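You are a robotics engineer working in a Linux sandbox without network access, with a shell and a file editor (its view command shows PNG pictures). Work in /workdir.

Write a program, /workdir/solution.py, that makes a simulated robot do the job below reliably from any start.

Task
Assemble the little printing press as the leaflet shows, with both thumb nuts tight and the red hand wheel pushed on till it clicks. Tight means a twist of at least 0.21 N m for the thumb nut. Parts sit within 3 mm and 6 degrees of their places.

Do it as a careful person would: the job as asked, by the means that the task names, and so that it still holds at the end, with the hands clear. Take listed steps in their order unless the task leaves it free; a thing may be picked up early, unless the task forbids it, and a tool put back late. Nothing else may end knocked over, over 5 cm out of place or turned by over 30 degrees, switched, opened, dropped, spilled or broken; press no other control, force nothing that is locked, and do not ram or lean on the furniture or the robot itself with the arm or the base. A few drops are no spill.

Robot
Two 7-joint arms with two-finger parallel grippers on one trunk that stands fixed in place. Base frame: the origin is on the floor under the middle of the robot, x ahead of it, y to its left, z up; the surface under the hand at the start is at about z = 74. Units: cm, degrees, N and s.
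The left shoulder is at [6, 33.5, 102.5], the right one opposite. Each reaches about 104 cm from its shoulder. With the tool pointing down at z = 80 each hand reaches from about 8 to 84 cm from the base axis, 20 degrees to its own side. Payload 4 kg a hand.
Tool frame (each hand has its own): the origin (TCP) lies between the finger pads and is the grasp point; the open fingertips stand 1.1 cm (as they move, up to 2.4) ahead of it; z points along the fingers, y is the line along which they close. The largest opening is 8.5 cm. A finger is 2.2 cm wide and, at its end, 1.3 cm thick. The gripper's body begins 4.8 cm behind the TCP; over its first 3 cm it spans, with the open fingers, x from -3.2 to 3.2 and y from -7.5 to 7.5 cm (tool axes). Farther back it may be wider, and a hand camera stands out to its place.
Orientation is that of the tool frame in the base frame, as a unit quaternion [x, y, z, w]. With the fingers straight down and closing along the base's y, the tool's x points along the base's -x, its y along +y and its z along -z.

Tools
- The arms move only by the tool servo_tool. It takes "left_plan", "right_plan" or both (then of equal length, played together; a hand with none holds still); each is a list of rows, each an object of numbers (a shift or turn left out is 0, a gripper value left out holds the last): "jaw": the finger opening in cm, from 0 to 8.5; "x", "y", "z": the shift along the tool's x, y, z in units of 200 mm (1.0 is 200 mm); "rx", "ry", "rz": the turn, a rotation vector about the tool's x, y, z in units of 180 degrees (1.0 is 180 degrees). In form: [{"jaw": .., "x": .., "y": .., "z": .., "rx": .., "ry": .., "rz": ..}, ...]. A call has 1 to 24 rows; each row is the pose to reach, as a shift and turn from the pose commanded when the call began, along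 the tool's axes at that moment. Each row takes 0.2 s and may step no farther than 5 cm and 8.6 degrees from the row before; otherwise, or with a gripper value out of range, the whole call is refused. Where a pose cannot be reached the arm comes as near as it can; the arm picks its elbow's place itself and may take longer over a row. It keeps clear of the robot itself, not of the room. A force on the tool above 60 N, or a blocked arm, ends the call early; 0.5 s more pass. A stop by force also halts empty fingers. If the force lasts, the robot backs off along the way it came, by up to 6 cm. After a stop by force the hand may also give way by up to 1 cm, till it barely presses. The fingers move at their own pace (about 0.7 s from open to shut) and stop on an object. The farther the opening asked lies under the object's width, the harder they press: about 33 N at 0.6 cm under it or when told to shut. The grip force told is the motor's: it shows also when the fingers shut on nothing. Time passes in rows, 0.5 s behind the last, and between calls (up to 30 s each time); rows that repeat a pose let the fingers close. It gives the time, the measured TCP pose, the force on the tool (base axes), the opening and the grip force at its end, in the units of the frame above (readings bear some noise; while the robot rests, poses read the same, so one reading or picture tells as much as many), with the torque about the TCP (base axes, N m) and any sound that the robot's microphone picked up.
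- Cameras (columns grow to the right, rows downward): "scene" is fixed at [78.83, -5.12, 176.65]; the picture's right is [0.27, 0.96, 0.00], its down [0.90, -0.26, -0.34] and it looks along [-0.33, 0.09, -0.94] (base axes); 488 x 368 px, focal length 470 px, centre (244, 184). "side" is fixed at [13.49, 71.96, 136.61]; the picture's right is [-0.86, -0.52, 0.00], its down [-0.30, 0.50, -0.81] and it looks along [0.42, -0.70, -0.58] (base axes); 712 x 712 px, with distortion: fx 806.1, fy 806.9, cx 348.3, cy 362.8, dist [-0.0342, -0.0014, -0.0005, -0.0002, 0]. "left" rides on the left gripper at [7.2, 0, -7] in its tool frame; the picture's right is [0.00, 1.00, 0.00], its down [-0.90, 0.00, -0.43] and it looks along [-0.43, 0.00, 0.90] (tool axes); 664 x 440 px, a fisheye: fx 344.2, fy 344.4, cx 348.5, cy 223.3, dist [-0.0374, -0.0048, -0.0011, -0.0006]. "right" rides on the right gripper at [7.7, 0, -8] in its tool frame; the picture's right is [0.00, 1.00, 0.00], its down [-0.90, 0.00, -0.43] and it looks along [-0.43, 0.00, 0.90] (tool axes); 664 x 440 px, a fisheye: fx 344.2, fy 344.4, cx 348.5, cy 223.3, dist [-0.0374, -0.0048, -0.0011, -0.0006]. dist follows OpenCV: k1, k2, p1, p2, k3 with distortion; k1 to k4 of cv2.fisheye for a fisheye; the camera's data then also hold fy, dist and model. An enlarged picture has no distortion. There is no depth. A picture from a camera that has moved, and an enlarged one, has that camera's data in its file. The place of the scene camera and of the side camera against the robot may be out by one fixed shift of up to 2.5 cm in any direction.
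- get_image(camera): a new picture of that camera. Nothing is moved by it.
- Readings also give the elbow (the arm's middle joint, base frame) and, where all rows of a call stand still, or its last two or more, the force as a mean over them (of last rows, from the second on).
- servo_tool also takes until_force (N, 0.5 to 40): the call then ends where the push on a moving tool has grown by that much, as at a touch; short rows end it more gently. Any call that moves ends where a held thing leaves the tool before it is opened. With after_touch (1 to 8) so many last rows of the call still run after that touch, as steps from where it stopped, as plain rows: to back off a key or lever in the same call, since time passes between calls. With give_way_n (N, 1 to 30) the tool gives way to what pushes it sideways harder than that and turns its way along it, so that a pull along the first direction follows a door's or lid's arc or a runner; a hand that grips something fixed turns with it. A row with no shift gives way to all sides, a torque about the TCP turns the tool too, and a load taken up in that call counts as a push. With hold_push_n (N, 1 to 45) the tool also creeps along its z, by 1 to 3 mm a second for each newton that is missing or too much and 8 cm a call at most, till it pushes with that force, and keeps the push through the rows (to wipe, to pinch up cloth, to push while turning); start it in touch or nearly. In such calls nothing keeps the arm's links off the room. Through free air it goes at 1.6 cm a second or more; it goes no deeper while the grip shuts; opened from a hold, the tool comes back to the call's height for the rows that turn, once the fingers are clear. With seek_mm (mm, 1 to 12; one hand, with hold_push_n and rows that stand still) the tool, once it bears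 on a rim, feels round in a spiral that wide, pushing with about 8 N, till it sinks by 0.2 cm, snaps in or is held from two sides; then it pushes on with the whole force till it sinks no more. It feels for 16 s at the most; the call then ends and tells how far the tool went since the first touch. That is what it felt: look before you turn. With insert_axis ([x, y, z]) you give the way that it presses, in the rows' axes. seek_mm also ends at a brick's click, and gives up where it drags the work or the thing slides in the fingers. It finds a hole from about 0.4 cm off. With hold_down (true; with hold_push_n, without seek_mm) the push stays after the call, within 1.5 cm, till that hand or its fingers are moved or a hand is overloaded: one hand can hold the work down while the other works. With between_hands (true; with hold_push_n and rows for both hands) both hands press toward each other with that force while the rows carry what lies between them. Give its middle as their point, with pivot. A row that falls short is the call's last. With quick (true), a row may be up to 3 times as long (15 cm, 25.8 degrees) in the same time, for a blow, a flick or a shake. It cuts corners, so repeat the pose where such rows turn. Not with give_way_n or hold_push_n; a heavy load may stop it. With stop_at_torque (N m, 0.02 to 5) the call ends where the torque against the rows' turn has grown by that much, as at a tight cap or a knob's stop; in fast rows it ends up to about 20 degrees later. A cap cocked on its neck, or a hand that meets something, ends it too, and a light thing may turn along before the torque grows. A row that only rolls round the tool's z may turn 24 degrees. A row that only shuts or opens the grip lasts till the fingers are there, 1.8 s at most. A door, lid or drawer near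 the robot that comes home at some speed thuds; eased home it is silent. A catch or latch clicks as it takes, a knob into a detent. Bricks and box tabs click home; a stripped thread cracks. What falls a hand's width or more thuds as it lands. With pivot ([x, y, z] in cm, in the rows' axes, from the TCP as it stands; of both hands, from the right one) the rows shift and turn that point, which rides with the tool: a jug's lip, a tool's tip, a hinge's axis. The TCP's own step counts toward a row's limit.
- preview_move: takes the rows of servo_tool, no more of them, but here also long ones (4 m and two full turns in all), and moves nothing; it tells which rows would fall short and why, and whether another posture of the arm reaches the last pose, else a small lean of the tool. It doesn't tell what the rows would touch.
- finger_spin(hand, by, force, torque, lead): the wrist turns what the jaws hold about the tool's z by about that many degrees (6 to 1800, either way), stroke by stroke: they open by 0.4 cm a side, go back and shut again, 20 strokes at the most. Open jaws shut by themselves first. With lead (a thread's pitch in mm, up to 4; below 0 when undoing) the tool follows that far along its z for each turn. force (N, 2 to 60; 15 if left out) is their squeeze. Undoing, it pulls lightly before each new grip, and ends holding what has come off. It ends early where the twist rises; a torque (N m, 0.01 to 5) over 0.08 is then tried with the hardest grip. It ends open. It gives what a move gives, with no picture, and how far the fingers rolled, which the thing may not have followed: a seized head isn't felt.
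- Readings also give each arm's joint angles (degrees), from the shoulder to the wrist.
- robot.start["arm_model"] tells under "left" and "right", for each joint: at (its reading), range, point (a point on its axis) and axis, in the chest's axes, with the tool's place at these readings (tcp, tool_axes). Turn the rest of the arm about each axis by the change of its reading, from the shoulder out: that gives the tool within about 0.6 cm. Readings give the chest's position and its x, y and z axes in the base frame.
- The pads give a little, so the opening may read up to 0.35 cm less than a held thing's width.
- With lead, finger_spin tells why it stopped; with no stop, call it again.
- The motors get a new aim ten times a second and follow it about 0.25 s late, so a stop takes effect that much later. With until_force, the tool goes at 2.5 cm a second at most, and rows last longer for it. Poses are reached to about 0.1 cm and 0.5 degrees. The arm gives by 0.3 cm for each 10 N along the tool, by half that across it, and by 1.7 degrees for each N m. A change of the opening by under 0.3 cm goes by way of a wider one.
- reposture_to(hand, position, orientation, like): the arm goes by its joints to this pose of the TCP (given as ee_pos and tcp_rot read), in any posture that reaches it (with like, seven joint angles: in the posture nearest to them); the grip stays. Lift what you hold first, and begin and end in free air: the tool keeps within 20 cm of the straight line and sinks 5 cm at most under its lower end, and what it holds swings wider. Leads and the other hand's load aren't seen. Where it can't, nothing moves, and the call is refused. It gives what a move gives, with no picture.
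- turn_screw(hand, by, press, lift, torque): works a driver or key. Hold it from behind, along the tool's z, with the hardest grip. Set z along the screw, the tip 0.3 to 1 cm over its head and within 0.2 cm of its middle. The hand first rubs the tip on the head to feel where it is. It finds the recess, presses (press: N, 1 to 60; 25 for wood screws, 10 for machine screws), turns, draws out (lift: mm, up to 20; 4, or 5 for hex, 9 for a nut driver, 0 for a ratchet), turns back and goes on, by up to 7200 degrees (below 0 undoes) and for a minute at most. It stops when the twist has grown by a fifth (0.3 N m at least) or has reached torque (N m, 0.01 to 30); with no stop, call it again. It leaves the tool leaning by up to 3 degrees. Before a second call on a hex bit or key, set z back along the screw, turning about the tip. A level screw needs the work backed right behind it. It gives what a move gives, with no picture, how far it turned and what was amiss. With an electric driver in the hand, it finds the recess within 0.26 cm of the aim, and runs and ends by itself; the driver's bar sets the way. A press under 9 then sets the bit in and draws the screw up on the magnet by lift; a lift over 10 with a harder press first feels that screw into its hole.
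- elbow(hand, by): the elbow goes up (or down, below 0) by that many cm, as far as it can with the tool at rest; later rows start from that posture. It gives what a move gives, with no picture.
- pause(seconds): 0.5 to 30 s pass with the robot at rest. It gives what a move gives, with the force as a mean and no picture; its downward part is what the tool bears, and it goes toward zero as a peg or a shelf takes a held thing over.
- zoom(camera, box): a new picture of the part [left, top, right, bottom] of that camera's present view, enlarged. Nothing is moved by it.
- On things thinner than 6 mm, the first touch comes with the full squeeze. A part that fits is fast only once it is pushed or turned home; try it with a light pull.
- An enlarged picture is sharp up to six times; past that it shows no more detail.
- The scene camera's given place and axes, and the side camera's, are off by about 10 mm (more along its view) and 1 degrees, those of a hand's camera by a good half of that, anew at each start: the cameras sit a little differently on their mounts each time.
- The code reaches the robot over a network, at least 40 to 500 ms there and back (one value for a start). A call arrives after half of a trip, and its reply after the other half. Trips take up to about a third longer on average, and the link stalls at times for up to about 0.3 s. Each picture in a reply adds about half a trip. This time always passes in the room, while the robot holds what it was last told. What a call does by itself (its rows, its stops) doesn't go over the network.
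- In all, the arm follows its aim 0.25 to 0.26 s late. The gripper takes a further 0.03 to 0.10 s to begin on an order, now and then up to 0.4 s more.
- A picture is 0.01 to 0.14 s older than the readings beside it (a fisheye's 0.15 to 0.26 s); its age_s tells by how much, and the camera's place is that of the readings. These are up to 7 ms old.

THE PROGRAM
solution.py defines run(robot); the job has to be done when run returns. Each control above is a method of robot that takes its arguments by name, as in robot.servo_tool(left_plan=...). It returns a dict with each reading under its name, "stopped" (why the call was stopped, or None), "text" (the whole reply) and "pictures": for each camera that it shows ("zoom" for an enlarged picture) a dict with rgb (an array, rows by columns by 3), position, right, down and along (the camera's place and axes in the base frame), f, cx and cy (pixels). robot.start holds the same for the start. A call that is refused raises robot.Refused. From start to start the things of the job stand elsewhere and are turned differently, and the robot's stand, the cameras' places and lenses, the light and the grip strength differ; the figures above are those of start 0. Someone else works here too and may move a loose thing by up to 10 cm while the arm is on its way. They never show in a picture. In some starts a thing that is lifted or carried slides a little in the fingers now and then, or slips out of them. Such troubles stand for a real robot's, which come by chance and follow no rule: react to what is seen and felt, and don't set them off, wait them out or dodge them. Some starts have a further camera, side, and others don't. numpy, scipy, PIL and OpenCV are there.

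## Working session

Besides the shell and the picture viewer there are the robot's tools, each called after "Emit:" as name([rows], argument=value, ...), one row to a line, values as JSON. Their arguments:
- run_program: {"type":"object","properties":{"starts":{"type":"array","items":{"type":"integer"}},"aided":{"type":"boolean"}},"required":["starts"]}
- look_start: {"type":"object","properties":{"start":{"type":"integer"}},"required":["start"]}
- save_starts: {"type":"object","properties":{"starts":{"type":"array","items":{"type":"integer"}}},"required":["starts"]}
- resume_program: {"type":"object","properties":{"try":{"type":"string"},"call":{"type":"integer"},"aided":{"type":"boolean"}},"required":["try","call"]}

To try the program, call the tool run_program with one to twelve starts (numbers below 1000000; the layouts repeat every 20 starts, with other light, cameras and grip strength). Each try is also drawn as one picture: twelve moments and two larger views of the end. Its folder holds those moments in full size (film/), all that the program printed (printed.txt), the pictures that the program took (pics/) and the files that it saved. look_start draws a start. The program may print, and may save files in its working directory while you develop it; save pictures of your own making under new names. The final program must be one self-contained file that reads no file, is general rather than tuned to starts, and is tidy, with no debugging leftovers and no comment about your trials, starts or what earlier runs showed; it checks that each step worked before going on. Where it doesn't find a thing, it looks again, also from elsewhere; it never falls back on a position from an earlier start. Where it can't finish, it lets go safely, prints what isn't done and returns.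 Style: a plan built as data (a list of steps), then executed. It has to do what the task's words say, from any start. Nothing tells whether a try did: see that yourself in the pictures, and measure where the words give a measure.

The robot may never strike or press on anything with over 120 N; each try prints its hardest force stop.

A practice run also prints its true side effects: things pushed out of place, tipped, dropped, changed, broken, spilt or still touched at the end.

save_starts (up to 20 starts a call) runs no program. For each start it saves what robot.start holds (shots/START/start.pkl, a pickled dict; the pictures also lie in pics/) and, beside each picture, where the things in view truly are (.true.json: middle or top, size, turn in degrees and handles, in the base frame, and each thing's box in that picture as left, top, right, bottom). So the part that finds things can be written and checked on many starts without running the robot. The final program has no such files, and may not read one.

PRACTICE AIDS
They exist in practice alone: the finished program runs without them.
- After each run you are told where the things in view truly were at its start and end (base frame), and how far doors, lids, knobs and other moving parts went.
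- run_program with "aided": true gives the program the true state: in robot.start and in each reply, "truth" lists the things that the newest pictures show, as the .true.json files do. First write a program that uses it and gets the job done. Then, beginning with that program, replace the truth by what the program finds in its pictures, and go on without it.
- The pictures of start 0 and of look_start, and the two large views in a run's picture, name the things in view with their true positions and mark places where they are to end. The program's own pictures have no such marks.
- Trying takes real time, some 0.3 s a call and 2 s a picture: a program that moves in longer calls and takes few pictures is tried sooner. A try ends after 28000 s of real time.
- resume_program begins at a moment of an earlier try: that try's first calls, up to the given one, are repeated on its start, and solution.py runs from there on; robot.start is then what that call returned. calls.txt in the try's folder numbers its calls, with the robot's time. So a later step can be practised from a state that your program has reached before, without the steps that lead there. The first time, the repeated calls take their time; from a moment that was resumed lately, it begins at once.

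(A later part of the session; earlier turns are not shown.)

Emit:
run_program(starts=[140,141,142,143,145,146,148,149,150,151,152,154], aided=true)

```text
start 140: the program crashed; ended at 1569 s after 549 calls; force stops 0; side effects: none; picture: runs/012_start140/film.png
truly, at the start (base frame, cm): steel roller middle [48.2, 17.0, 76.6], turned -90.0 degrees; rubber roller middle [47.0, -17.0, 76.8], turned -90.0 degrees; press bed middle [57.0, 37.6, 75.1], turned 83.0 degrees; fern printing block middle [40.9, 5.7, 75.3], turned 87.0 degrees; brass bearing middle [62.7, -2.6, 75.4], turned -170.0 degrees; brass bearing middle [66.6, -5.7, 75.4], turned 23.0 degrees; top plate middle [63.7, -26.9, 75.1], turned 0.0 degrees; thumb nut middle [71.4, 29.0, 74.9], turned -129.0 degrees; thumb nut middle [45.0, -39.8, 74.9], turned -16.0 degrees; red hand wheel middle [44.6, -25.0, 77.9], turned -90.0 degrees; hand press frame middle [50.2, 0.0, 80.8], turned -90.0 degrees; beige project board middle [54.2, 0.0, 75.4], turned -90.0 degrees; printing press leaflet middle [81.2, 0.0, 87.3], turned -90.0 degrees
truly, at the end (base frame, cm): steel roller middle [50.3, 0.0, 77.3], turned -90.0 degrees; rubber roller middle [49.1, 0.0, 82.2], turned -90.0 degrees; press bed middle [50.3, 0.0, 79.3], turned -90.0 degrees; fern printing block middle [50.2, -5.6, 80.3], turned -90.0 degrees; brass bearing middle [54.4, 0.0, 83.6], turned -91.0 degrees; brass bearing middle [46.0, 0.0, 83.6], turned 89.0 degrees; top plate middle [50.2, -0.1, 84.9], turned 90.0 degrees; thumb nut middle [46.0, -2.0, 86.3], turned -171.0 degrees; thumb nut middle [54.4, 2.0, 86.3], turned -40.0 degrees; red hand wheel middle [43.1, 0.0, 82.2], turned -90.0 degrees
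set the top plate on the studs: the right arm was stopped: stopped in row 5 (right hand): the held thing left the tool; the commanded pose is now the measured one
set the top plate on the studs: the top plate has moved
The press is assembled.
Traceback (most recent call last):
  File "solution.py", line 1597, in run
    _verdict(robot)
    ~~~~~~~~^^^^^^^
  File "solution.py", line 1578, in _verdict
    F = next(t for t in th if 'frame' in t['name'])
StopIteration

start 141: the program crashed; ended at 1175 s after 475 calls; force stops 0; side effects: none; picture: runs/012_start141/film.png
truly, at the start (base frame, cm): steel roller middle [38.2, 7.0, 76.6], turned -90.0 degrees; rubber roller middle [37.0, -27.0, 76.8], turned -90.0 degrees; press bed middle [40.7, 30.2, 75.1], turned 98.0 degrees; fern printing block middle [53.1, 8.5, 75.3], turned -7.0 degrees; brass bearing middle [40.7, 12.7, 75.4], turned -61.0 degrees; brass bearing middle [51.4, -12.2, 75.4], turned -42.0 degrees; top plate middle [46.0, -34.6, 75.1], turned 84.0 degrees; thumb nut middle [56.0, 0.6, 75.4], turned -32.0 degrees; thumb nut middle [51.0, -20.5, 75.4], turned -10.0 degrees; red hand wheel middle [34.6, -34.9, 77.9], turned -90.0 degrees; hand press frame middle [40.2, -10.0, 80.8], turned -90.0 degrees; beige project board middle [44.2, -10.0, 75.4], turned -90.0 degrees; printing press leaflet middle [71.6, -7.9, 87.3], turned -91.0 degrees
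truly, at the end (base frame, cm): steel roller middle [40.2, -10.0, 77.3], turned -90.0 degrees; rubber roller middle [39.1, -10.0, 82.2], turned -90.0 degrees; press bed middle [40.2, -9.9, 79.3], turned -90.0 degrees; fern printing block middle [40.3, -15.5, 80.1], turned -90.0 degrees; brass bearing middle [36.0, -10.0, 83.6], turned -90.0 degrees; brass bearing middle [44.4, -10.0, 83.6], turned -90.0 degrees; top plate middle [40.1, -10.0, 84.9], turned 90.0 degrees; thumb nut middle [36.0, -12.0, 86.3], turned -72.0 degrees; thumb nut middle [44.4, -8.0, 86.3], turned -49.0 degrees; red hand wheel middle [33.0, -10.0, 82.2], turned -90.0 degrees
slide the far bearing in: the bearing has moved
The press is assembled.
Traceback (most recent call last):
  File "solution.py", line 1597, in run
    _verdict(robot)
    ~~~~~~~~^^^^^^^
  File "solution.py", line 1578, in _verdict
    F = next(t for t in th if 'frame' in t['name'])
StopIteration

start 142: the program crashed; ended at 1122 s after 516 calls; force stops 0; side effects: none; picture: runs/012_start142/film.png
truly, at the start (base frame, cm): steel roller middle [38.2, 17.0, 76.6], turned -90.0 degrees; rubber roller middle [37.0, -17.0, 76.8], turned -90.0 degrees; press bed middle [58.0, 33.1, 75.1], turned -52.0 degrees; fern printing block middle [50.4, 6.7, 75.3], turned -57.0 degrees; brass bearing middle [58.8, 0.6, 75.4], turned -62.0 degrees; brass bearing middle [30.2, -26.0, 75.4], turned 31.0 degrees; top plate middle [53.8, -28.9, 75.1], turned 102.0 degrees; thumb nut middle [36.5, 34.4, 75.4], turned 16.0 degrees; thumb nut middle [43.6, -36.3, 75.4], turned -158.0 degrees; red hand wheel middle [34.6, -24.9, 77.9], turned -90.0 degrees; printing press leaflet middle [71.5, -1.2, 87.3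], turned -90.0 degrees; hand press frame middle [40.2, 0.0, 80.8], turned -90.0 degrees; beige project board middle [44.2, 0.0, 75.4], turned -90.0 degrees
truly, at the end (base frame, cm): steel roller middle [40.3, 0.0, 77.3], turned -90.0 degrees; rubber roller middle [38.9, 0.0, 82.2], turned -90.0 degrees; press bed middle [40.3, 0.0, 79.3], turned -90.0 degrees; fern printing block middle [40.2, -5.6, 80.1], turned -90.0 degrees; brass bearing middle [44.4, 0.1, 83.6], turned -90.0 degrees; brass bearing middle [36.1, -17.2, 75.6], turned 125.0 degrees; top plate middle [53.8, -28.9, 75.1], turned 102.0 degrees; thumb nut middle [36.5, 34.4, 75.4], turned 16.0 degrees; thumb nut middle [43.6, -36.3, 75.4], turned -158.0 degrees; red hand wheel middle [34.6, -24.9, 77.9], turned -90.0 degrees
set the fern block in the bed: the left arm was stopped: stopped in row 5 (left hand): the force on the tool changed by as much as was asked; the commanded pose now lies on the row's line, as far along as the tool got
slide the near bearing in: there is no way to grasp the bearing
slide the near bearing in: there is no way to grasp the bearing
slide the near bearing in: there is no way to grasp the bearing
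slide the near bearing in: there is no way to grasp the bearing
slide the near bearing in: the bearing has moved
slide the near bearing in: there is no way to grasp the bearing
slide the near bearing in: there is no way to grasp the bearing
slide the near bearing in: the right arm was stopped: stopped in row 11 (right hand): the held thing left the tool; the commanded pose is now the measured one
slide the near bearing in: the right arm was stopped: stopped in row 1 (right hand): the held thing left the tool; the commanded pose is now the measured one
Giving up: it did not work in several tries
Not done: slide the near bearing in; set the top plate on the studs; screw the far thumb nut tight; screw the near thumb nut tight; push the hand wheel on
Traceback (most recent call last):
  File "solution.py", line 1597, in run
    _verdict(robot)
    ~~~~~~~~^^^^^^^
  File "solution.py", line 1578, in _verdict
    F = next(t for t in th if 'frame' in t['name'])
StopIteration

start 143: the program crashed; ended at 1389 s after 553 calls; force stops 0; side effects: none; picture: runs/012_start143/film.png
truly, at the start (base frame, cm): steel roller middle [43.2, 22.0, 76.6], turned -90.0 degrees; rubber roller middle [42.0, -12.0, 76.8], turned -90.0 degrees; press bed middle [60.2, 29.0, 75.1], turned -90.0 degrees; fern printing block middle [53.0, 31.9, 75.3], turned 150.0 degrees; brass bearing middle [57.4, 8.2, 75.4], turned -163.0 degrees; brass bearing middle [56.1, 3.2, 75.4], turned -117.0 degrees; top plate middle [49.2, -26.2, 75.1], turned 145.0 degrees; thumb nut middle [56.2, 42.3, 75.4], turned -171.0 degrees; thumb nut middle [52.9, -15.0, 75.4], turned -8.0 degrees; red hand wheel middle [39.6, -20.0, 77.9], turned -90.0 degrees; hand press frame middle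 [45.2, 5.0, 80.8], turned -90.0 degrees; beige project board middle [49.2, 5.0, 75.4], turned -90.0 degrees; printing press leaflet middle [76.2, 5.0, 87.3], turned -90.0 degrees
truly, at the end (base frame, cm): steel roller middle [45.2, 5.0, 77.3], turned -90.0 degrees; rubber roller middle [44.1, 5.0, 82.2], turned -90.0 degrees; press bed middle [45.2, 5.1, 79.3], turned -90.0 degrees; fern printing block middle [45.2, -0.6, 80.1], turned -90.0 degrees; brass bearing middle [49.5, 4.9, 83.6], turned -90.0 degrees; brass bearing middle [41.1, 5.0, 83.6], turned -90.0 degrees; top plate middle [45.2, 5.0, 84.9], turned 89.0 degrees; thumb nut middle [41.0, 3.0, 86.3], turned 165.0 degrees; thumb nut middle [49.4, 7.0, 86.3], turned -43.0 degrees; red hand wheel middle [38.1, 5.0, 82.2], turned -90.0 degrees
set the top plate on the studs: the right arm was stopped: stopped in row 5 (right hand): the held thing left the tool; the commanded pose is now the measured one
The press is assembled.
Traceback (most recent call last):
  File "solution.py", line 1597, in run
    _verdict(robot)
    ~~~~~~~~^^^^^^^
  File "solution.py", line 1578, in _verdict
    F = next(t for t in th if 'frame' in t['name'])
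StopIteration

start 145: the program crashed; ended at 1348 s after 582 calls; force stops 0; side effects: none; picture: runs/012_start145/film.png
truly, at the start (base frame, cm): steel roller middle [48.2, 17.0, 76.6], turned -90.0 degrees; rubber roller middle [47.0, -17.0, 76.8], turned -90.0 degrees; press bed middle [67.0, 34.9, 75.1], turned 73.0 degrees; fern printing block middle [40.2, 7.0, 75.3], turned -110.0 degrees; brass bearing middle [41.6, 32.1, 75.4], turned -125.0 degrees; brass bearing middle [48.8, -24.0, 75.4], turned -34.0 degrees; top plate middle [62.1, -6.5, 75.1], turned 9.0 degrees; thumb nut middle [68.0, 18.5, 75.4], turned 121.0 degrees; thumb nut middle [62.6, -31.2, 75.4], turned 124.0 degrees; red hand wheel middle [44.6, -25.0, 77.9], turned -90.0 degrees; hand press frame middle [50.2, 0.0, 80.8], turned -90.0 degrees; beige project board middle [54.2, 0.0, 75.4], turned -90.0 degrees
truly, at the end (base frame, cm): steel roller middle [50.1, 0.0, 77.3], turned -90.0 degrees; rubber roller middle [48.9, 0.0, 82.2], turned -90.0 degrees; press bed middle [50.1, 0.1, 79.3], turned -91.0 degrees; fern printing block middle [50.0, -5.5, 80.1], turned -90.0 degrees; brass bearing middle [46.0, 0.1, 83.6], turned -90.0 degrees; brass bearing middle [54.4, 0.0, 83.6], turned -90.0 degrees; top plate middle [50.3, 0.1, 84.9], turned 89.0 degrees; thumb nut middle [46.0, -2.0, 86.3], turned 104.0 degrees; thumb nut middle [54.4, 2.0, 86.3], turned 101.0 degrees; red hand wheel middle [42.9, 0.1, 82.2], turned -90.0 degrees
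The press is assembled.
Traceback (most recent call last):
  File "solution.py", line 1597, in run
    _verdict(robot)
    ~~~~~~~~^^^^^^^
  File "solution.py", line 1578, in _verdict
    F = next(t for t in th if 'frame' in t['name'])
StopIteration

start 146: the program crashed; ended at 1367 s after 569 calls; force stops 0; side effects: none; picture: runs/012_start146/film.png
truly, at the start (base frame, cm): steel roller middle [38.2, 17.0, 76.6], turned -90.0 degrees; rubber roller middle [37.0, -17.0, 76.8], turned -90.0 degrees; press bed middle [55.6, 34.9, 75.1], turned 17.0 degrees; fern printing block middle [29.3, 27.8, 75.3], turned 160.0 degrees; brass bearing middle [49.3, 6.7, 75.4], turned -142.0 degrees; brass bearing middle [33.4, -32.8, 75.4], turned -154.0 degrees; top plate middle [55.7, -10.2, 75.1], turned 169.0 degrees; thumb nut middle [34.0, 34.0, 75.4], turned -29.0 degrees; thumb nut middle [46.8, -34.4, 75.4], turned -156.0 degrees; red hand wheel middle [34.6, -24.9, 77.9], turned -90.0 degrees; hand press frame middle [40.2, 0.0, 80.8], turned -90.0 degrees; beige project board middle [44.2, 0.0, 75.4], turned -90.0 degrees; printing press leaflet middle [71.8, -1.6, 87.3], turned -91.0 degrees
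truly, at the end (base frame, cm): steel roller middle [40.2, 0.0, 77.3], turned -90.0 degrees; rubber roller middle [39.1, 0.0, 82.2], turned -90.0 degrees; press bed middle [40.2, 0.2, 79.3], turned -90.0 degrees; fern printing block middle [40.2, -5.4, 80.1], turned -91.0 degrees; brass bearing middle [36.0, 0.0, 83.6], turned -90.0 degrees; brass bearing middle [44.4, 0.1, 83.6], turned -90.0 degrees; top plate middle [40.1, 0.0, 84.9], turned 90.0 degrees; thumb nut middle [36.0, -2.0, 86.3], turned -38.0 degrees; thumb nut middle [44.4, 2.0, 86.3], turned 166.0 degrees; red hand wheel middle [33.1, 0.0, 82.2], turned -90.0 degrees
set the fern block in the bed: the left arm was stopped: stopped in row 5 (left hand): the held thing left the tool; the commanded pose is now the measured one
The press is assembled.
Traceback (most recent call last):
  File "solution.py", line 1597, in run
    _verdict(robot)
    ~~~~~~~~^^^^^^^
  File "solution.py", line 1578, in _verdict
    F = next(t for t in th if 'frame' in t['name'])
StopIteration

start 148: the program crashed; ended at 1545 s after 683 calls; force stops 0; side effects: none; picture: runs/012_start148/film.png
truly, at the start (base frame, cm): steel roller middle [38.2, 22.0, 76.6], turned -90.0 degrees; rubber roller middle [37.0, -12.0, 76.8], turned -90.0 degrees; press bed middle [53.6, 34.4, 75.1], turned -61.0 degrees; fern printing block middle [30.7, 12.7, 75.3], turned 8.0 degrees; brass bearing middle [41.6, 41.9, 75.4], turned -153.0 degrees; brass bearing middle [27.4, -25.0, 75.0], turned -97.0 degrees; top plate middle [53.6, 4.3, 75.1], turned -133.0 degrees; thumb nut middle [27.2, 33.5, 75.1], turned 5.0 degrees; thumb nut middle [29.4, 3.5, 75.4], turned 46.0 degrees; red hand wheel middle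 [34.6, -19.9, 77.9], turned -90.0 degrees; hand press frame middle [40.2, 5.0, 80.8], turned -90.0 degrees; beige project board middle [44.2, 5.0, 75.4], turned -90.0 degrees; printing press leaflet middle [71.7, 5.3, 87.3], turned -91.0 degrees
truly, at the end (base frame, cm): steel roller middle [40.2, 5.0, 77.3], turned -90.0 degrees; rubber roller middle [39.0, 5.0, 82.2], turned -90.0 degrees; press bed middle [40.2, 5.0, 79.3], turned -90.0 degrees; fern printing block middle [40.2, -0.6, 80.1], turned -90.0 degrees; brass bearing middle [36.0, 5.0, 83.6], turned -90.0 degrees; brass bearing middle [44.4, 5.0, 83.6], turned -90.0 degrees; top plate middle [40.2, 5.0, 84.9], turned -90.0 degrees; thumb nut middle [36.0, 3.0, 87.0], turned 46.0 degrees; thumb nut middle [44.4, 7.0, 86.3], turned 16.0 degrees; red hand wheel middle [34.6, -19.9, 77.9], turned -90.0 degrees; red t-shirt middle [41.2, -70.0, 74.2]
slide the near bearing in: the bearing cannot be seated as it is held
screw the near thumb nut tight: the thumb nut is out of reach
screw the near thumb nut tight: the thumb nut is out of reach
screw the near thumb nut tight: the thumb nut is out of reach
screw the near thumb nut tight: the thumb nut is out of reach
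screw the near thumb nut tight: the thumb nut is out of reach
screw the near thumb nut tight: the thumb nut is out of reach
screw the near thumb nut tight: the thumb nut is out of reach
screw the near thumb nut tight: the thumb nut is out of reach
screw the near thumb nut tight: the thumb nut is out of reach
Giving up: it did not work in several tries
Not done: screw the near thumb nut tight; push the hand wheel on
Traceback (most recent call last):
  File "solution.py", line 1597, in run
    _verdict(robot)
    ~~~~~~~~^^^^^^^
  File "solution.py", line 1578, in _verdict
    F = next(t for t in th if 'frame' in t['name'])
StopIteration

start 149: the program crashed; ended at 1443 s after 595 calls; force stops 0; side effects: none; picture: runs/012_start149/film.png
truly, at the start (base frame, cm): steel roller middle [43.2, 22.0, 76.6], turned -90.0 degrees; rubber roller middle [42.0, -12.0, 76.8], turned -90.0 degrees; press bed middle [60.2, 29.0, 75.1], turned -90.0 degrees; fern printing block middle [37.2, 33.1, 75.3], turned 83.0 degrees; brass bearing middle [66.2, 31.9, 75.0], turned -62.0 degrees; brass bearing middle [56.5, -3.8, 75.4], turned 119.0 degrees; top plate middle [59.8, -21.1, 75.1], turned 150.0 degrees; thumb nut middle [51.1, 41.5, 75.4], turned -128.0 degrees; thumb nut middle [40.7, -32.8, 75.4], turned -104.0 degrees; red hand wheel middle [39.6, -20.0, 77.9], turned -90.0 degrees; hand press frame middle [45.2, 5.0, 80.8], turned -90.0 degrees; beige project board middle [49.2, 5.0, 75.4], turned -90.0 degrees; printing press leaflet middle [76.2, 5.0, 87.3], turned -90.0 degrees
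truly, at the end (base frame, cm): steel roller middle [45.2, 5.1, 77.3], turned -90.0 degrees; rubber roller middle [44.1, 5.0, 82.2], turned -90.0 degrees; press bed middle [45.2, 5.1, 79.3], turned -90.0 degrees; fern printing block middle [45.2, -0.5, 80.1], turned -91.0 degrees; brass bearing middle [41.0, 5.0, 83.6], turned -90.0 degrees; brass bearing middle [49.4, 5.0, 83.6], turned 90.0 degrees; top plate middle [45.2, 5.0, 84.9], turned 89.0 degrees; thumb nut middle [41.0, 3.1, 86.3], turned -164.0 degrees; thumb nut middle [49.4, 7.0, 86.3], turned -139.0 degrees; red hand wheel middle [38.1, 5.1, 82.2], turned -90.0 degrees
The press is assembled.
Traceback (most recent call last):
  File "solution.py", line 1597, in run
    _verdict(robot)
    ~~~~~~~~^^^^^^^
  File "solution.py", line 1578, in _verdict
    F = next(t for t in th if 'frame' in t['name'])
StopIteration

start 150: the program crashed; ended at 563 s after 329 calls; force stops 0; side effects: none; picture: runs/012_start150/film.png
truly, at the start (base frame, cm): steel roller middle [43.2, 22.0, 76.6], turned -90.0 degrees; rubber roller middle [42.0, -12.0, 76.8], turned -90.0 degrees; press bed middle [58.1, 26.4, 75.1], turned -57.0 degrees; fern printing block middle [46.0, 41.1, 75.3], turned -11.0 degrees; brass bearing middle [34.6, 16.1, 75.4], turned -44.0 degrees; brass bearing middle [58.5, -6.7, 75.4], turned -179.0 degrees; top plate middle [52.4, -21.3, 75.1], turned 102.0 degrees; thumb nut middle [52.4, 42.2, 75.4], turned 22.0 degrees; thumb nut middle [36.7, -30.1, 75.4], turned -39.0 degrees; red hand wheel middle [39.6, -19.9, 77.9], turned -90.0 degrees; hand press frame middle [45.2, 5.0, 80.8], turned -90.0 degrees; beige project board middle [49.2, 5.0, 75.4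], turned -90.0 degrees; printing press leaflet middle [76.2, 5.0, 87.3], turned -90.0 degrees
truly, at the end (base frame, cm): steel roller middle [45.1, 5.0, 77.3], turned -90.0 degrees; rubber roller middle [42.0, -12.0, 76.8], turned -90.0 degrees; press bed middle [45.3, 5.0, 79.3], turned -90.0 degrees; fern printing block middle [37.9, 14.9, 75.8], turned -18.0 degrees; brass bearing middle [34.6, 16.1, 75.4], turned -43.0 degrees; brass bearing middle [58.5, -6.7, 75.4], turned -179.0 degrees; top plate middle [52.4, -21.3, 75.1], turned 102.0 degrees; thumb nut middle [50.8, 42.2, 75.4], turned 16.0 degrees; thumb nut middle [36.7, -30.1, 75.4], turned -39.0 degrees; red hand wheel middle [39.6, -19.9, 77.9], turned -90.0 degrees
lay the bed on the steel roller: the left arm was stopped: stopped in row 5 (left hand): the held thing left the tool; the commanded pose is now the measured one
set the fern block in the bed: the fern block cannot be seated as it is held
set the fern block in the bed: the left arm was stopped: stopped in row 24 (left hand): the held thing left the tool; the commanded pose is now the measured one
set the fern block in the bed: there is no way to grasp the fern block
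set the fern block in the bed: there is no way to grasp the fern block
set the fern block in the bed: there is no way to grasp the fern block
set the fern block in the bed: there is no way to grasp the fern block
set the fern block in the bed: there is no way to grasp the fern block
set the fern block in the bed: there is no way to grasp the fern block
set the fern block in the bed: there is no way to grasp the fern block
Giving up: it did not work in several tries
Not done: set the fern block in the bed; lay the rubber roller in the upper slots; slide the far bearing in; slide the near bearing in; set the top plate on the studs; screw the far thumb nut tight; screw the near thumb nut tight; push the hand wheel on
Traceback (most recent call last):
  File "solution.py", line 1597, in run
    _verdict(robot)
    ~~~~~~~~^^^^^^^
  File "solution.py", line 1578, in _verdict
    F = next(t for t in th if 'frame' in t['name'])
StopIteration

start 151: the program crashed; ended at 447 s after 259 calls; force stops 0; side effects: none; picture: runs/012_start151/film.png
truly, at the start (base frame, cm): steel roller middle [43.2, 22.0, 76.6], turned -90.0 degrees; rubber roller middle [42.0, -12.0, 76.8], turned -90.0 degrees; press bed middle [60.2, 29.0, 75.1], turned -90.0 degrees; fern printing block middle [49.1, 31.1, 75.3], turned 142.0 degrees; brass bearing middle [51.3, 39.3, 75.4], turned -3.0 degrees; brass bearing middle [52.7, -7.3, 75.4], turned -46.0 degrees; top plate middle [50.4, -21.6, 75.1], turned 147.0 degrees; thumb nut middle [56.8, 15.1, 75.4], turned -89.0 degrees; thumb nut middle [47.7, -34.9, 74.9], turned 99.0 degrees; red hand wheel middle [39.6, -20.0, 77.9], turned -90.0 degrees; hand press frame middle [45.2, 5.0, 80.8], turned -90.0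 degrees; beige project board middle [49.2, 5.0, 75.4], turned -90.0 degrees; printing press leaflet middle [76.2, 5.0, 87.3], turned -90.0 degrees
truly, at the end (base frame, cm): steel roller middle [45.2, 5.0, 77.3], turned -91.0 degrees; rubber roller middle [42.0, -12.0, 76.8], turned -90.0 degrees; press bed middle [45.3, 4.9, 79.3], turned -90.0 degrees; fern printing block middle [44.5, 2.7, 80.6], turned 37.0 degrees; brass bearing middle [51.3, 39.3, 75.4], turned -3.0 degrees; brass bearing middle [52.7, -7.3, 75.4], turned -46.0 degrees; top plate middle [50.4, -21.6, 75.1], turned 147.0 degrees; thumb nut middle [56.8, 15.1, 75.4], turned -89.0 degrees; thumb nut middle [47.7, -34.9, 74.9], turned 99.0 degrees; red hand wheel middle [39.6, -20.0, 77.9], turned -90.0 degrees
lay the steel roller in the lower slots: the steel roller caught on its way in
set the fern block in the bed: the left arm was stopped: stopped in row 15 (left hand): the held thing left the tool; the commanded pose is now the measured one
set the fern block in the bed: there is no way to grasp the fern block
set the fern block in the bed: there is no way to grasp the fern block
set the fern block in the bed: there is no way to grasp the fern block
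set the fern block in the bed: there is no way to grasp the fern block
set the fern block in the bed: there is no way to grasp the fern block
set the fern block in the bed: there is no way to grasp the fern block
set the fern block in the bed: there is no way to grasp the fern block
set the fern block in the bed: there is no way to grasp the fern block
set the fern block in the bed: there is no way to grasp the fern block
Giving up: it did not work in several tries
Not done: set the fern block in the bed; lay the rubber roller in the upper slots; slide the far bearing in; slide the near bearing in; set the top plate on the studs; screw the far thumb nut tight; screw the near thumb nut tight; push the hand wheel on
Traceback (most recent call last):
  File "solution.py", line 1597, in run
    _verdict(robot)
    ~~~~~~~~^^^^^^^
  File "solution.py", line 1578, in _verdict
    F = next(t for t in th if 'frame' in t['name'])
StopIteration

start 152: the program crashed; ended at 1198 s after 456 calls; force stops 0; side effects: none; picture: runs/012_start152/film.png
truly, at the start (base frame, cm): steel roller middle [43.2, 22.0, 76.6], turned -90.0 degrees; rubber roller middle [42.0, -12.0, 76.8], turned -90.0 degrees; press bed middle [54.8, 31.4, 75.1], turned -90.0 degrees; fern printing block middle [33.7, 20.6, 75.3], turned 25.0 degrees; brass bearing middle [63.9, 24.0, 75.4], turned 135.0 degrees; brass bearing middle [50.9, -9.6, 75.4], turned -110.0 degrees; top plate middle [57.6, -24.1, 75.1], turned 155.0 degrees; thumb nut middle [58.0, 14.7, 75.4], turned 49.0 degrees; thumb nut middle [43.1, -34.8, 75.2], turned 150.0 degrees; red hand wheel middle [39.6, -20.0, 77.9], turned -90.0 degrees; hand press frame middle [45.2, 5.0, 80.8], turned -90.0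 degrees; beige project board middle [49.2, 5.0, 75.4], turned -90.0 degrees
truly, at the end (base frame, cm): steel roller middle [45.2, 5.0, 77.3], turned -90.0 degrees; rubber roller middle [44.1, 5.0, 82.2], turned -90.0 degrees; press bed middle [45.1, 5.1, 79.3], turned -90.0 degrees; fern printing block middle [45.1, -0.5, 80.1], turned -90.0 degrees; brass bearing middle [41.0, 5.0, 83.6], turned 90.0 degrees; brass bearing middle [49.4, 5.0, 83.6], turned -90.0 degrees; top plate middle [45.2, 5.0, 84.9], turned 90.0 degrees; thumb nut middle [41.0, 3.0, 86.3], turned 8.0 degrees; thumb nut middle [49.4, 7.0, 86.3], turned 109.0 degrees; red hand wheel middle [38.1, 5.0, 82.2], turned -90.0 degrees
The press is assembled.
Traceback (most recent call last):
  File "solution.py", line 1597, in run
    _verdict(robot)
    ~~~~~~~~^^^^^^^
  File "solution.py", line 1578, in _verdict
    F = next(t for t in th if 'frame' in t['name'])
StopIteration

start 154: the program crashed; ended at 1236 s after 520 calls; force stops 0; side effects: none; picture: runs/012_start154/film.png
truly, at the start (base frame, cm): steel roller middle [48.2, 17.0, 76.6], turned -90.0 degrees; rubber roller middle [47.0, -17.0, 76.8], turned -90.0 degrees; press bed middle [46.0, 39.0, 75.1], turned 59.0 degrees; fern printing block middle [57.1, 23.0, 75.3], turned -84.0 degrees; brass bearing middle [57.0, 34.7, 75.4], turned 36.0 degrees; brass bearing middle [56.4, -25.4, 75.4], turned -105.0 degrees; top plate middle [64.3, -12.3, 75.1], turned -153.0 degrees; thumb nut middle [59.5, 4.1, 75.4], turned -62.0 degrees; thumb nut middle [45.9, -40.0, 75.1], turned -16.0 degrees; red hand wheel middle [44.6, -25.0, 77.9], turned -90.0 degrees; hand press frame middle [50.2, 0.0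, 80.8], turned -90.0 degrees; beige project board middle [54.2, 0.0, 75.4], turned -90.0 degrees; printing press leaflet middle [81.2, 0.0, 87.3], turned -90.0 degrees
truly, at the end (base frame, cm): steel roller middle [50.3, 0.0, 77.3], turned -90.0 degrees; rubber roller middle [49.1, 0.0, 82.2], turned -90.0 degrees; press bed middle [50.2, -0.1, 79.3], turned -90.0 degrees; fern printing block middle [50.3, -5.7, 80.1], turned -90.0 degrees; brass bearing middle [54.4, 0.0, 83.6], turned 90.0 degrees; brass bearing middle [46.0, 0.0, 83.6], turned -90.0 degrees; top plate middle [50.1, 0.0, 84.9], turned -90.0 degrees; thumb nut middle [46.0, -2.0, 86.3], turned -99.0 degrees; thumb nut middle [54.4, 2.0, 86.3], turned -45.0 degrees; red hand wheel middle [43.1, 0.0, 82.2], turned -90.0 degrees
set the top plate on the studs: the right arm was stopped: stopped in row 6 (right hand): the held thing left the tool; the commanded pose is now the measured one
The press is assembled.
Traceback (most recent call last):
  File "solution.py", line 1597, in run
    _verdict(robot)
    ~~~~~~~~^^^^^^^
  File "solution.py", line 1578, in _verdict
    F = next(t for t in th if 'frame' in t['name'])
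StopIteration
```

```bash
cd /workdir; ls; wc -l src/*.py dev/*.py; cat dev/build.sh; cat dev/hook.py
```

```text
dev
pics
runs
shots
solution.py
src
start0
   162 src/a_geo.py
   348 src/b_view.py
   174 src/c_models.py
   219 src/d_arm.py
   222 src/e_bench.py
   416 src/f_job.py
    25 dev/collect.py
    36 dev/core.py
     6 dev/ed.py
    48 dev/exp1.py
    23 dev/exp2.py
    36 dev/exp3.py
    35 dev/expb.py
    44 dev/fitbear.py
    19 dev/fitframe.py
    48 dev/fitparts.py
    57 dev/hook.py
    67 dev/lib0.py
   127 dev/lib1.py
    32 dev/logs.py
    10 dev/mont.py
    42 dev/shapefit.py
    20 dev/t_grasp.py
    33 dev/t_hand.py
    24 dev/t_ident.py
   103 dev/vis.py
  2376 total
#!/bin/bash
# build.sh [extra.py] ; REPLAY="('folder',n)" optional; CLEAN=1 for the bare program
cd /workdir
if [ -n "$CLEAN" ]; then cat src/[a-z]_*.py | grep -v '#DBG$' > solution.py; exit; fi
{ cat src/[a-z]_*.py; [ -n "$1" ] && cat $1; echo "REPLAY=${REPLAY:-None}"; cat dev/hook.py; } > solution.py

# ---- development harness
import pickle as _pk, traceback as _tb, time as _tm, glob as _gl, json as _js
class _Log:
    def __init__(s, robot, replay=None):
        s.r, s.Refused, s.start, s.log, s.n, s.replay = robot, robot.Refused, robot.start, [], 0, []
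        if replay:
            folder, count = replay
            start, log = _pk.load(open(folder + '/log.pkl', 'rb'))
            s.start, s.replay, s.folder = start, log[:count], folder
    def __getattr__(s, name):
        def call(**kw):
            s.n += 1
            if s.n <= len(s.replay):
                n0, k0, r = s.replay[s.n - 1]
                assert n0 == name, (s.n, n0, name)
                s.log.append((name, kw, r))
                return dict(r, pictures={c: dict(p, rgb=cv2.imdecode(p['rgb'], 1)) for c, p in r['pictures'].items()})
            r = getattr(s.r, name)(**kw)
            if r.get('t', 0) > 3000: raise TimeoutError('time cap')
            s.log.append((name, kw, dict(r, pictures={c: dict(p, rgb=cv2.imencode('.png', p['rgb'])[1]) for c, p in r['pictures'].items()})))
            return r
        return call
_nf = open('notes.txt', 'w')
def _fm(a):
    if isinstance(a, np.ndarray): return '[' + ' '.join(_fm(float(x)) for x in a.ravel()) + ']'
    if isinstance(a, (float, np.floating)): return f'{a:.2f}'.rstrip('0').rstrip('.')
    if isinstance(a, (list, tuple)): return '[' + ' '.join(map(_fm, a)) + ']'
    return str(a)
def note(*a):
    t = next((r['t'] for _, _, r in LOG.log[::-1] if 't' in r), 0)
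    _nf.write(f'#{LOG.n} {t:.0f}s ' + ' '.join(map(_fm, a)) + '\n'); _nf.flush()
def _verdict(robot):
    th = robot.get_image(camera='scene').get('truth')
    if not th: return
    F = next(t for t in th if 'frame' in t['name'])
    T = shift(*F['centre'][:2], 74.6) @ turn('z', (F['yaw'] + 180) % 180 - 90)
    want = {'steel': [(0, 0, 2.7)], 'bed': [(0, 0, 4.7)], 'fern': [(0, -5.61, 5.5)], 'rubber': [(-1.2, 0, 7.6)], 'bearing': [(4.2, 0, 9), (-4.2, 0, 9)],
            'plate': [(0, 0, 10.35)], 'nut': [(4.2, 2, 11.7), (-4.2, -2, 11.7)], 'wheel': [(-7.2, 0, 7.6)]}
    out = []
    for t in th:
        for k, ps in want.items():
            if k in t['name']:
                e = norm(apply(inv(T), t['centre']) - ps, axis=1).min()
                out.append(f"{k} {e:.2f}/{t['yaw'] - F['yaw']:.0f}/{t['tilt']}")
    note('VERDICT', F['centre'], F['yaw'], '; '.join(out))
_run = run
def run(robot):
    global LOG
    LOG = _Log(robot, REPLAY)
    t0 = _tm.time()
    try: _run(LOG)
    except Exception: print(_tb.format_exc())
    finally:
        _verdict(robot)
        print('calls', LOG.n, 'real', round(_tm.time() - t0), 'cpu', round(_tm.process_time()))
        _pk.dump((LOG.start, LOG.log), open('log.pkl', 'wb'))
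```

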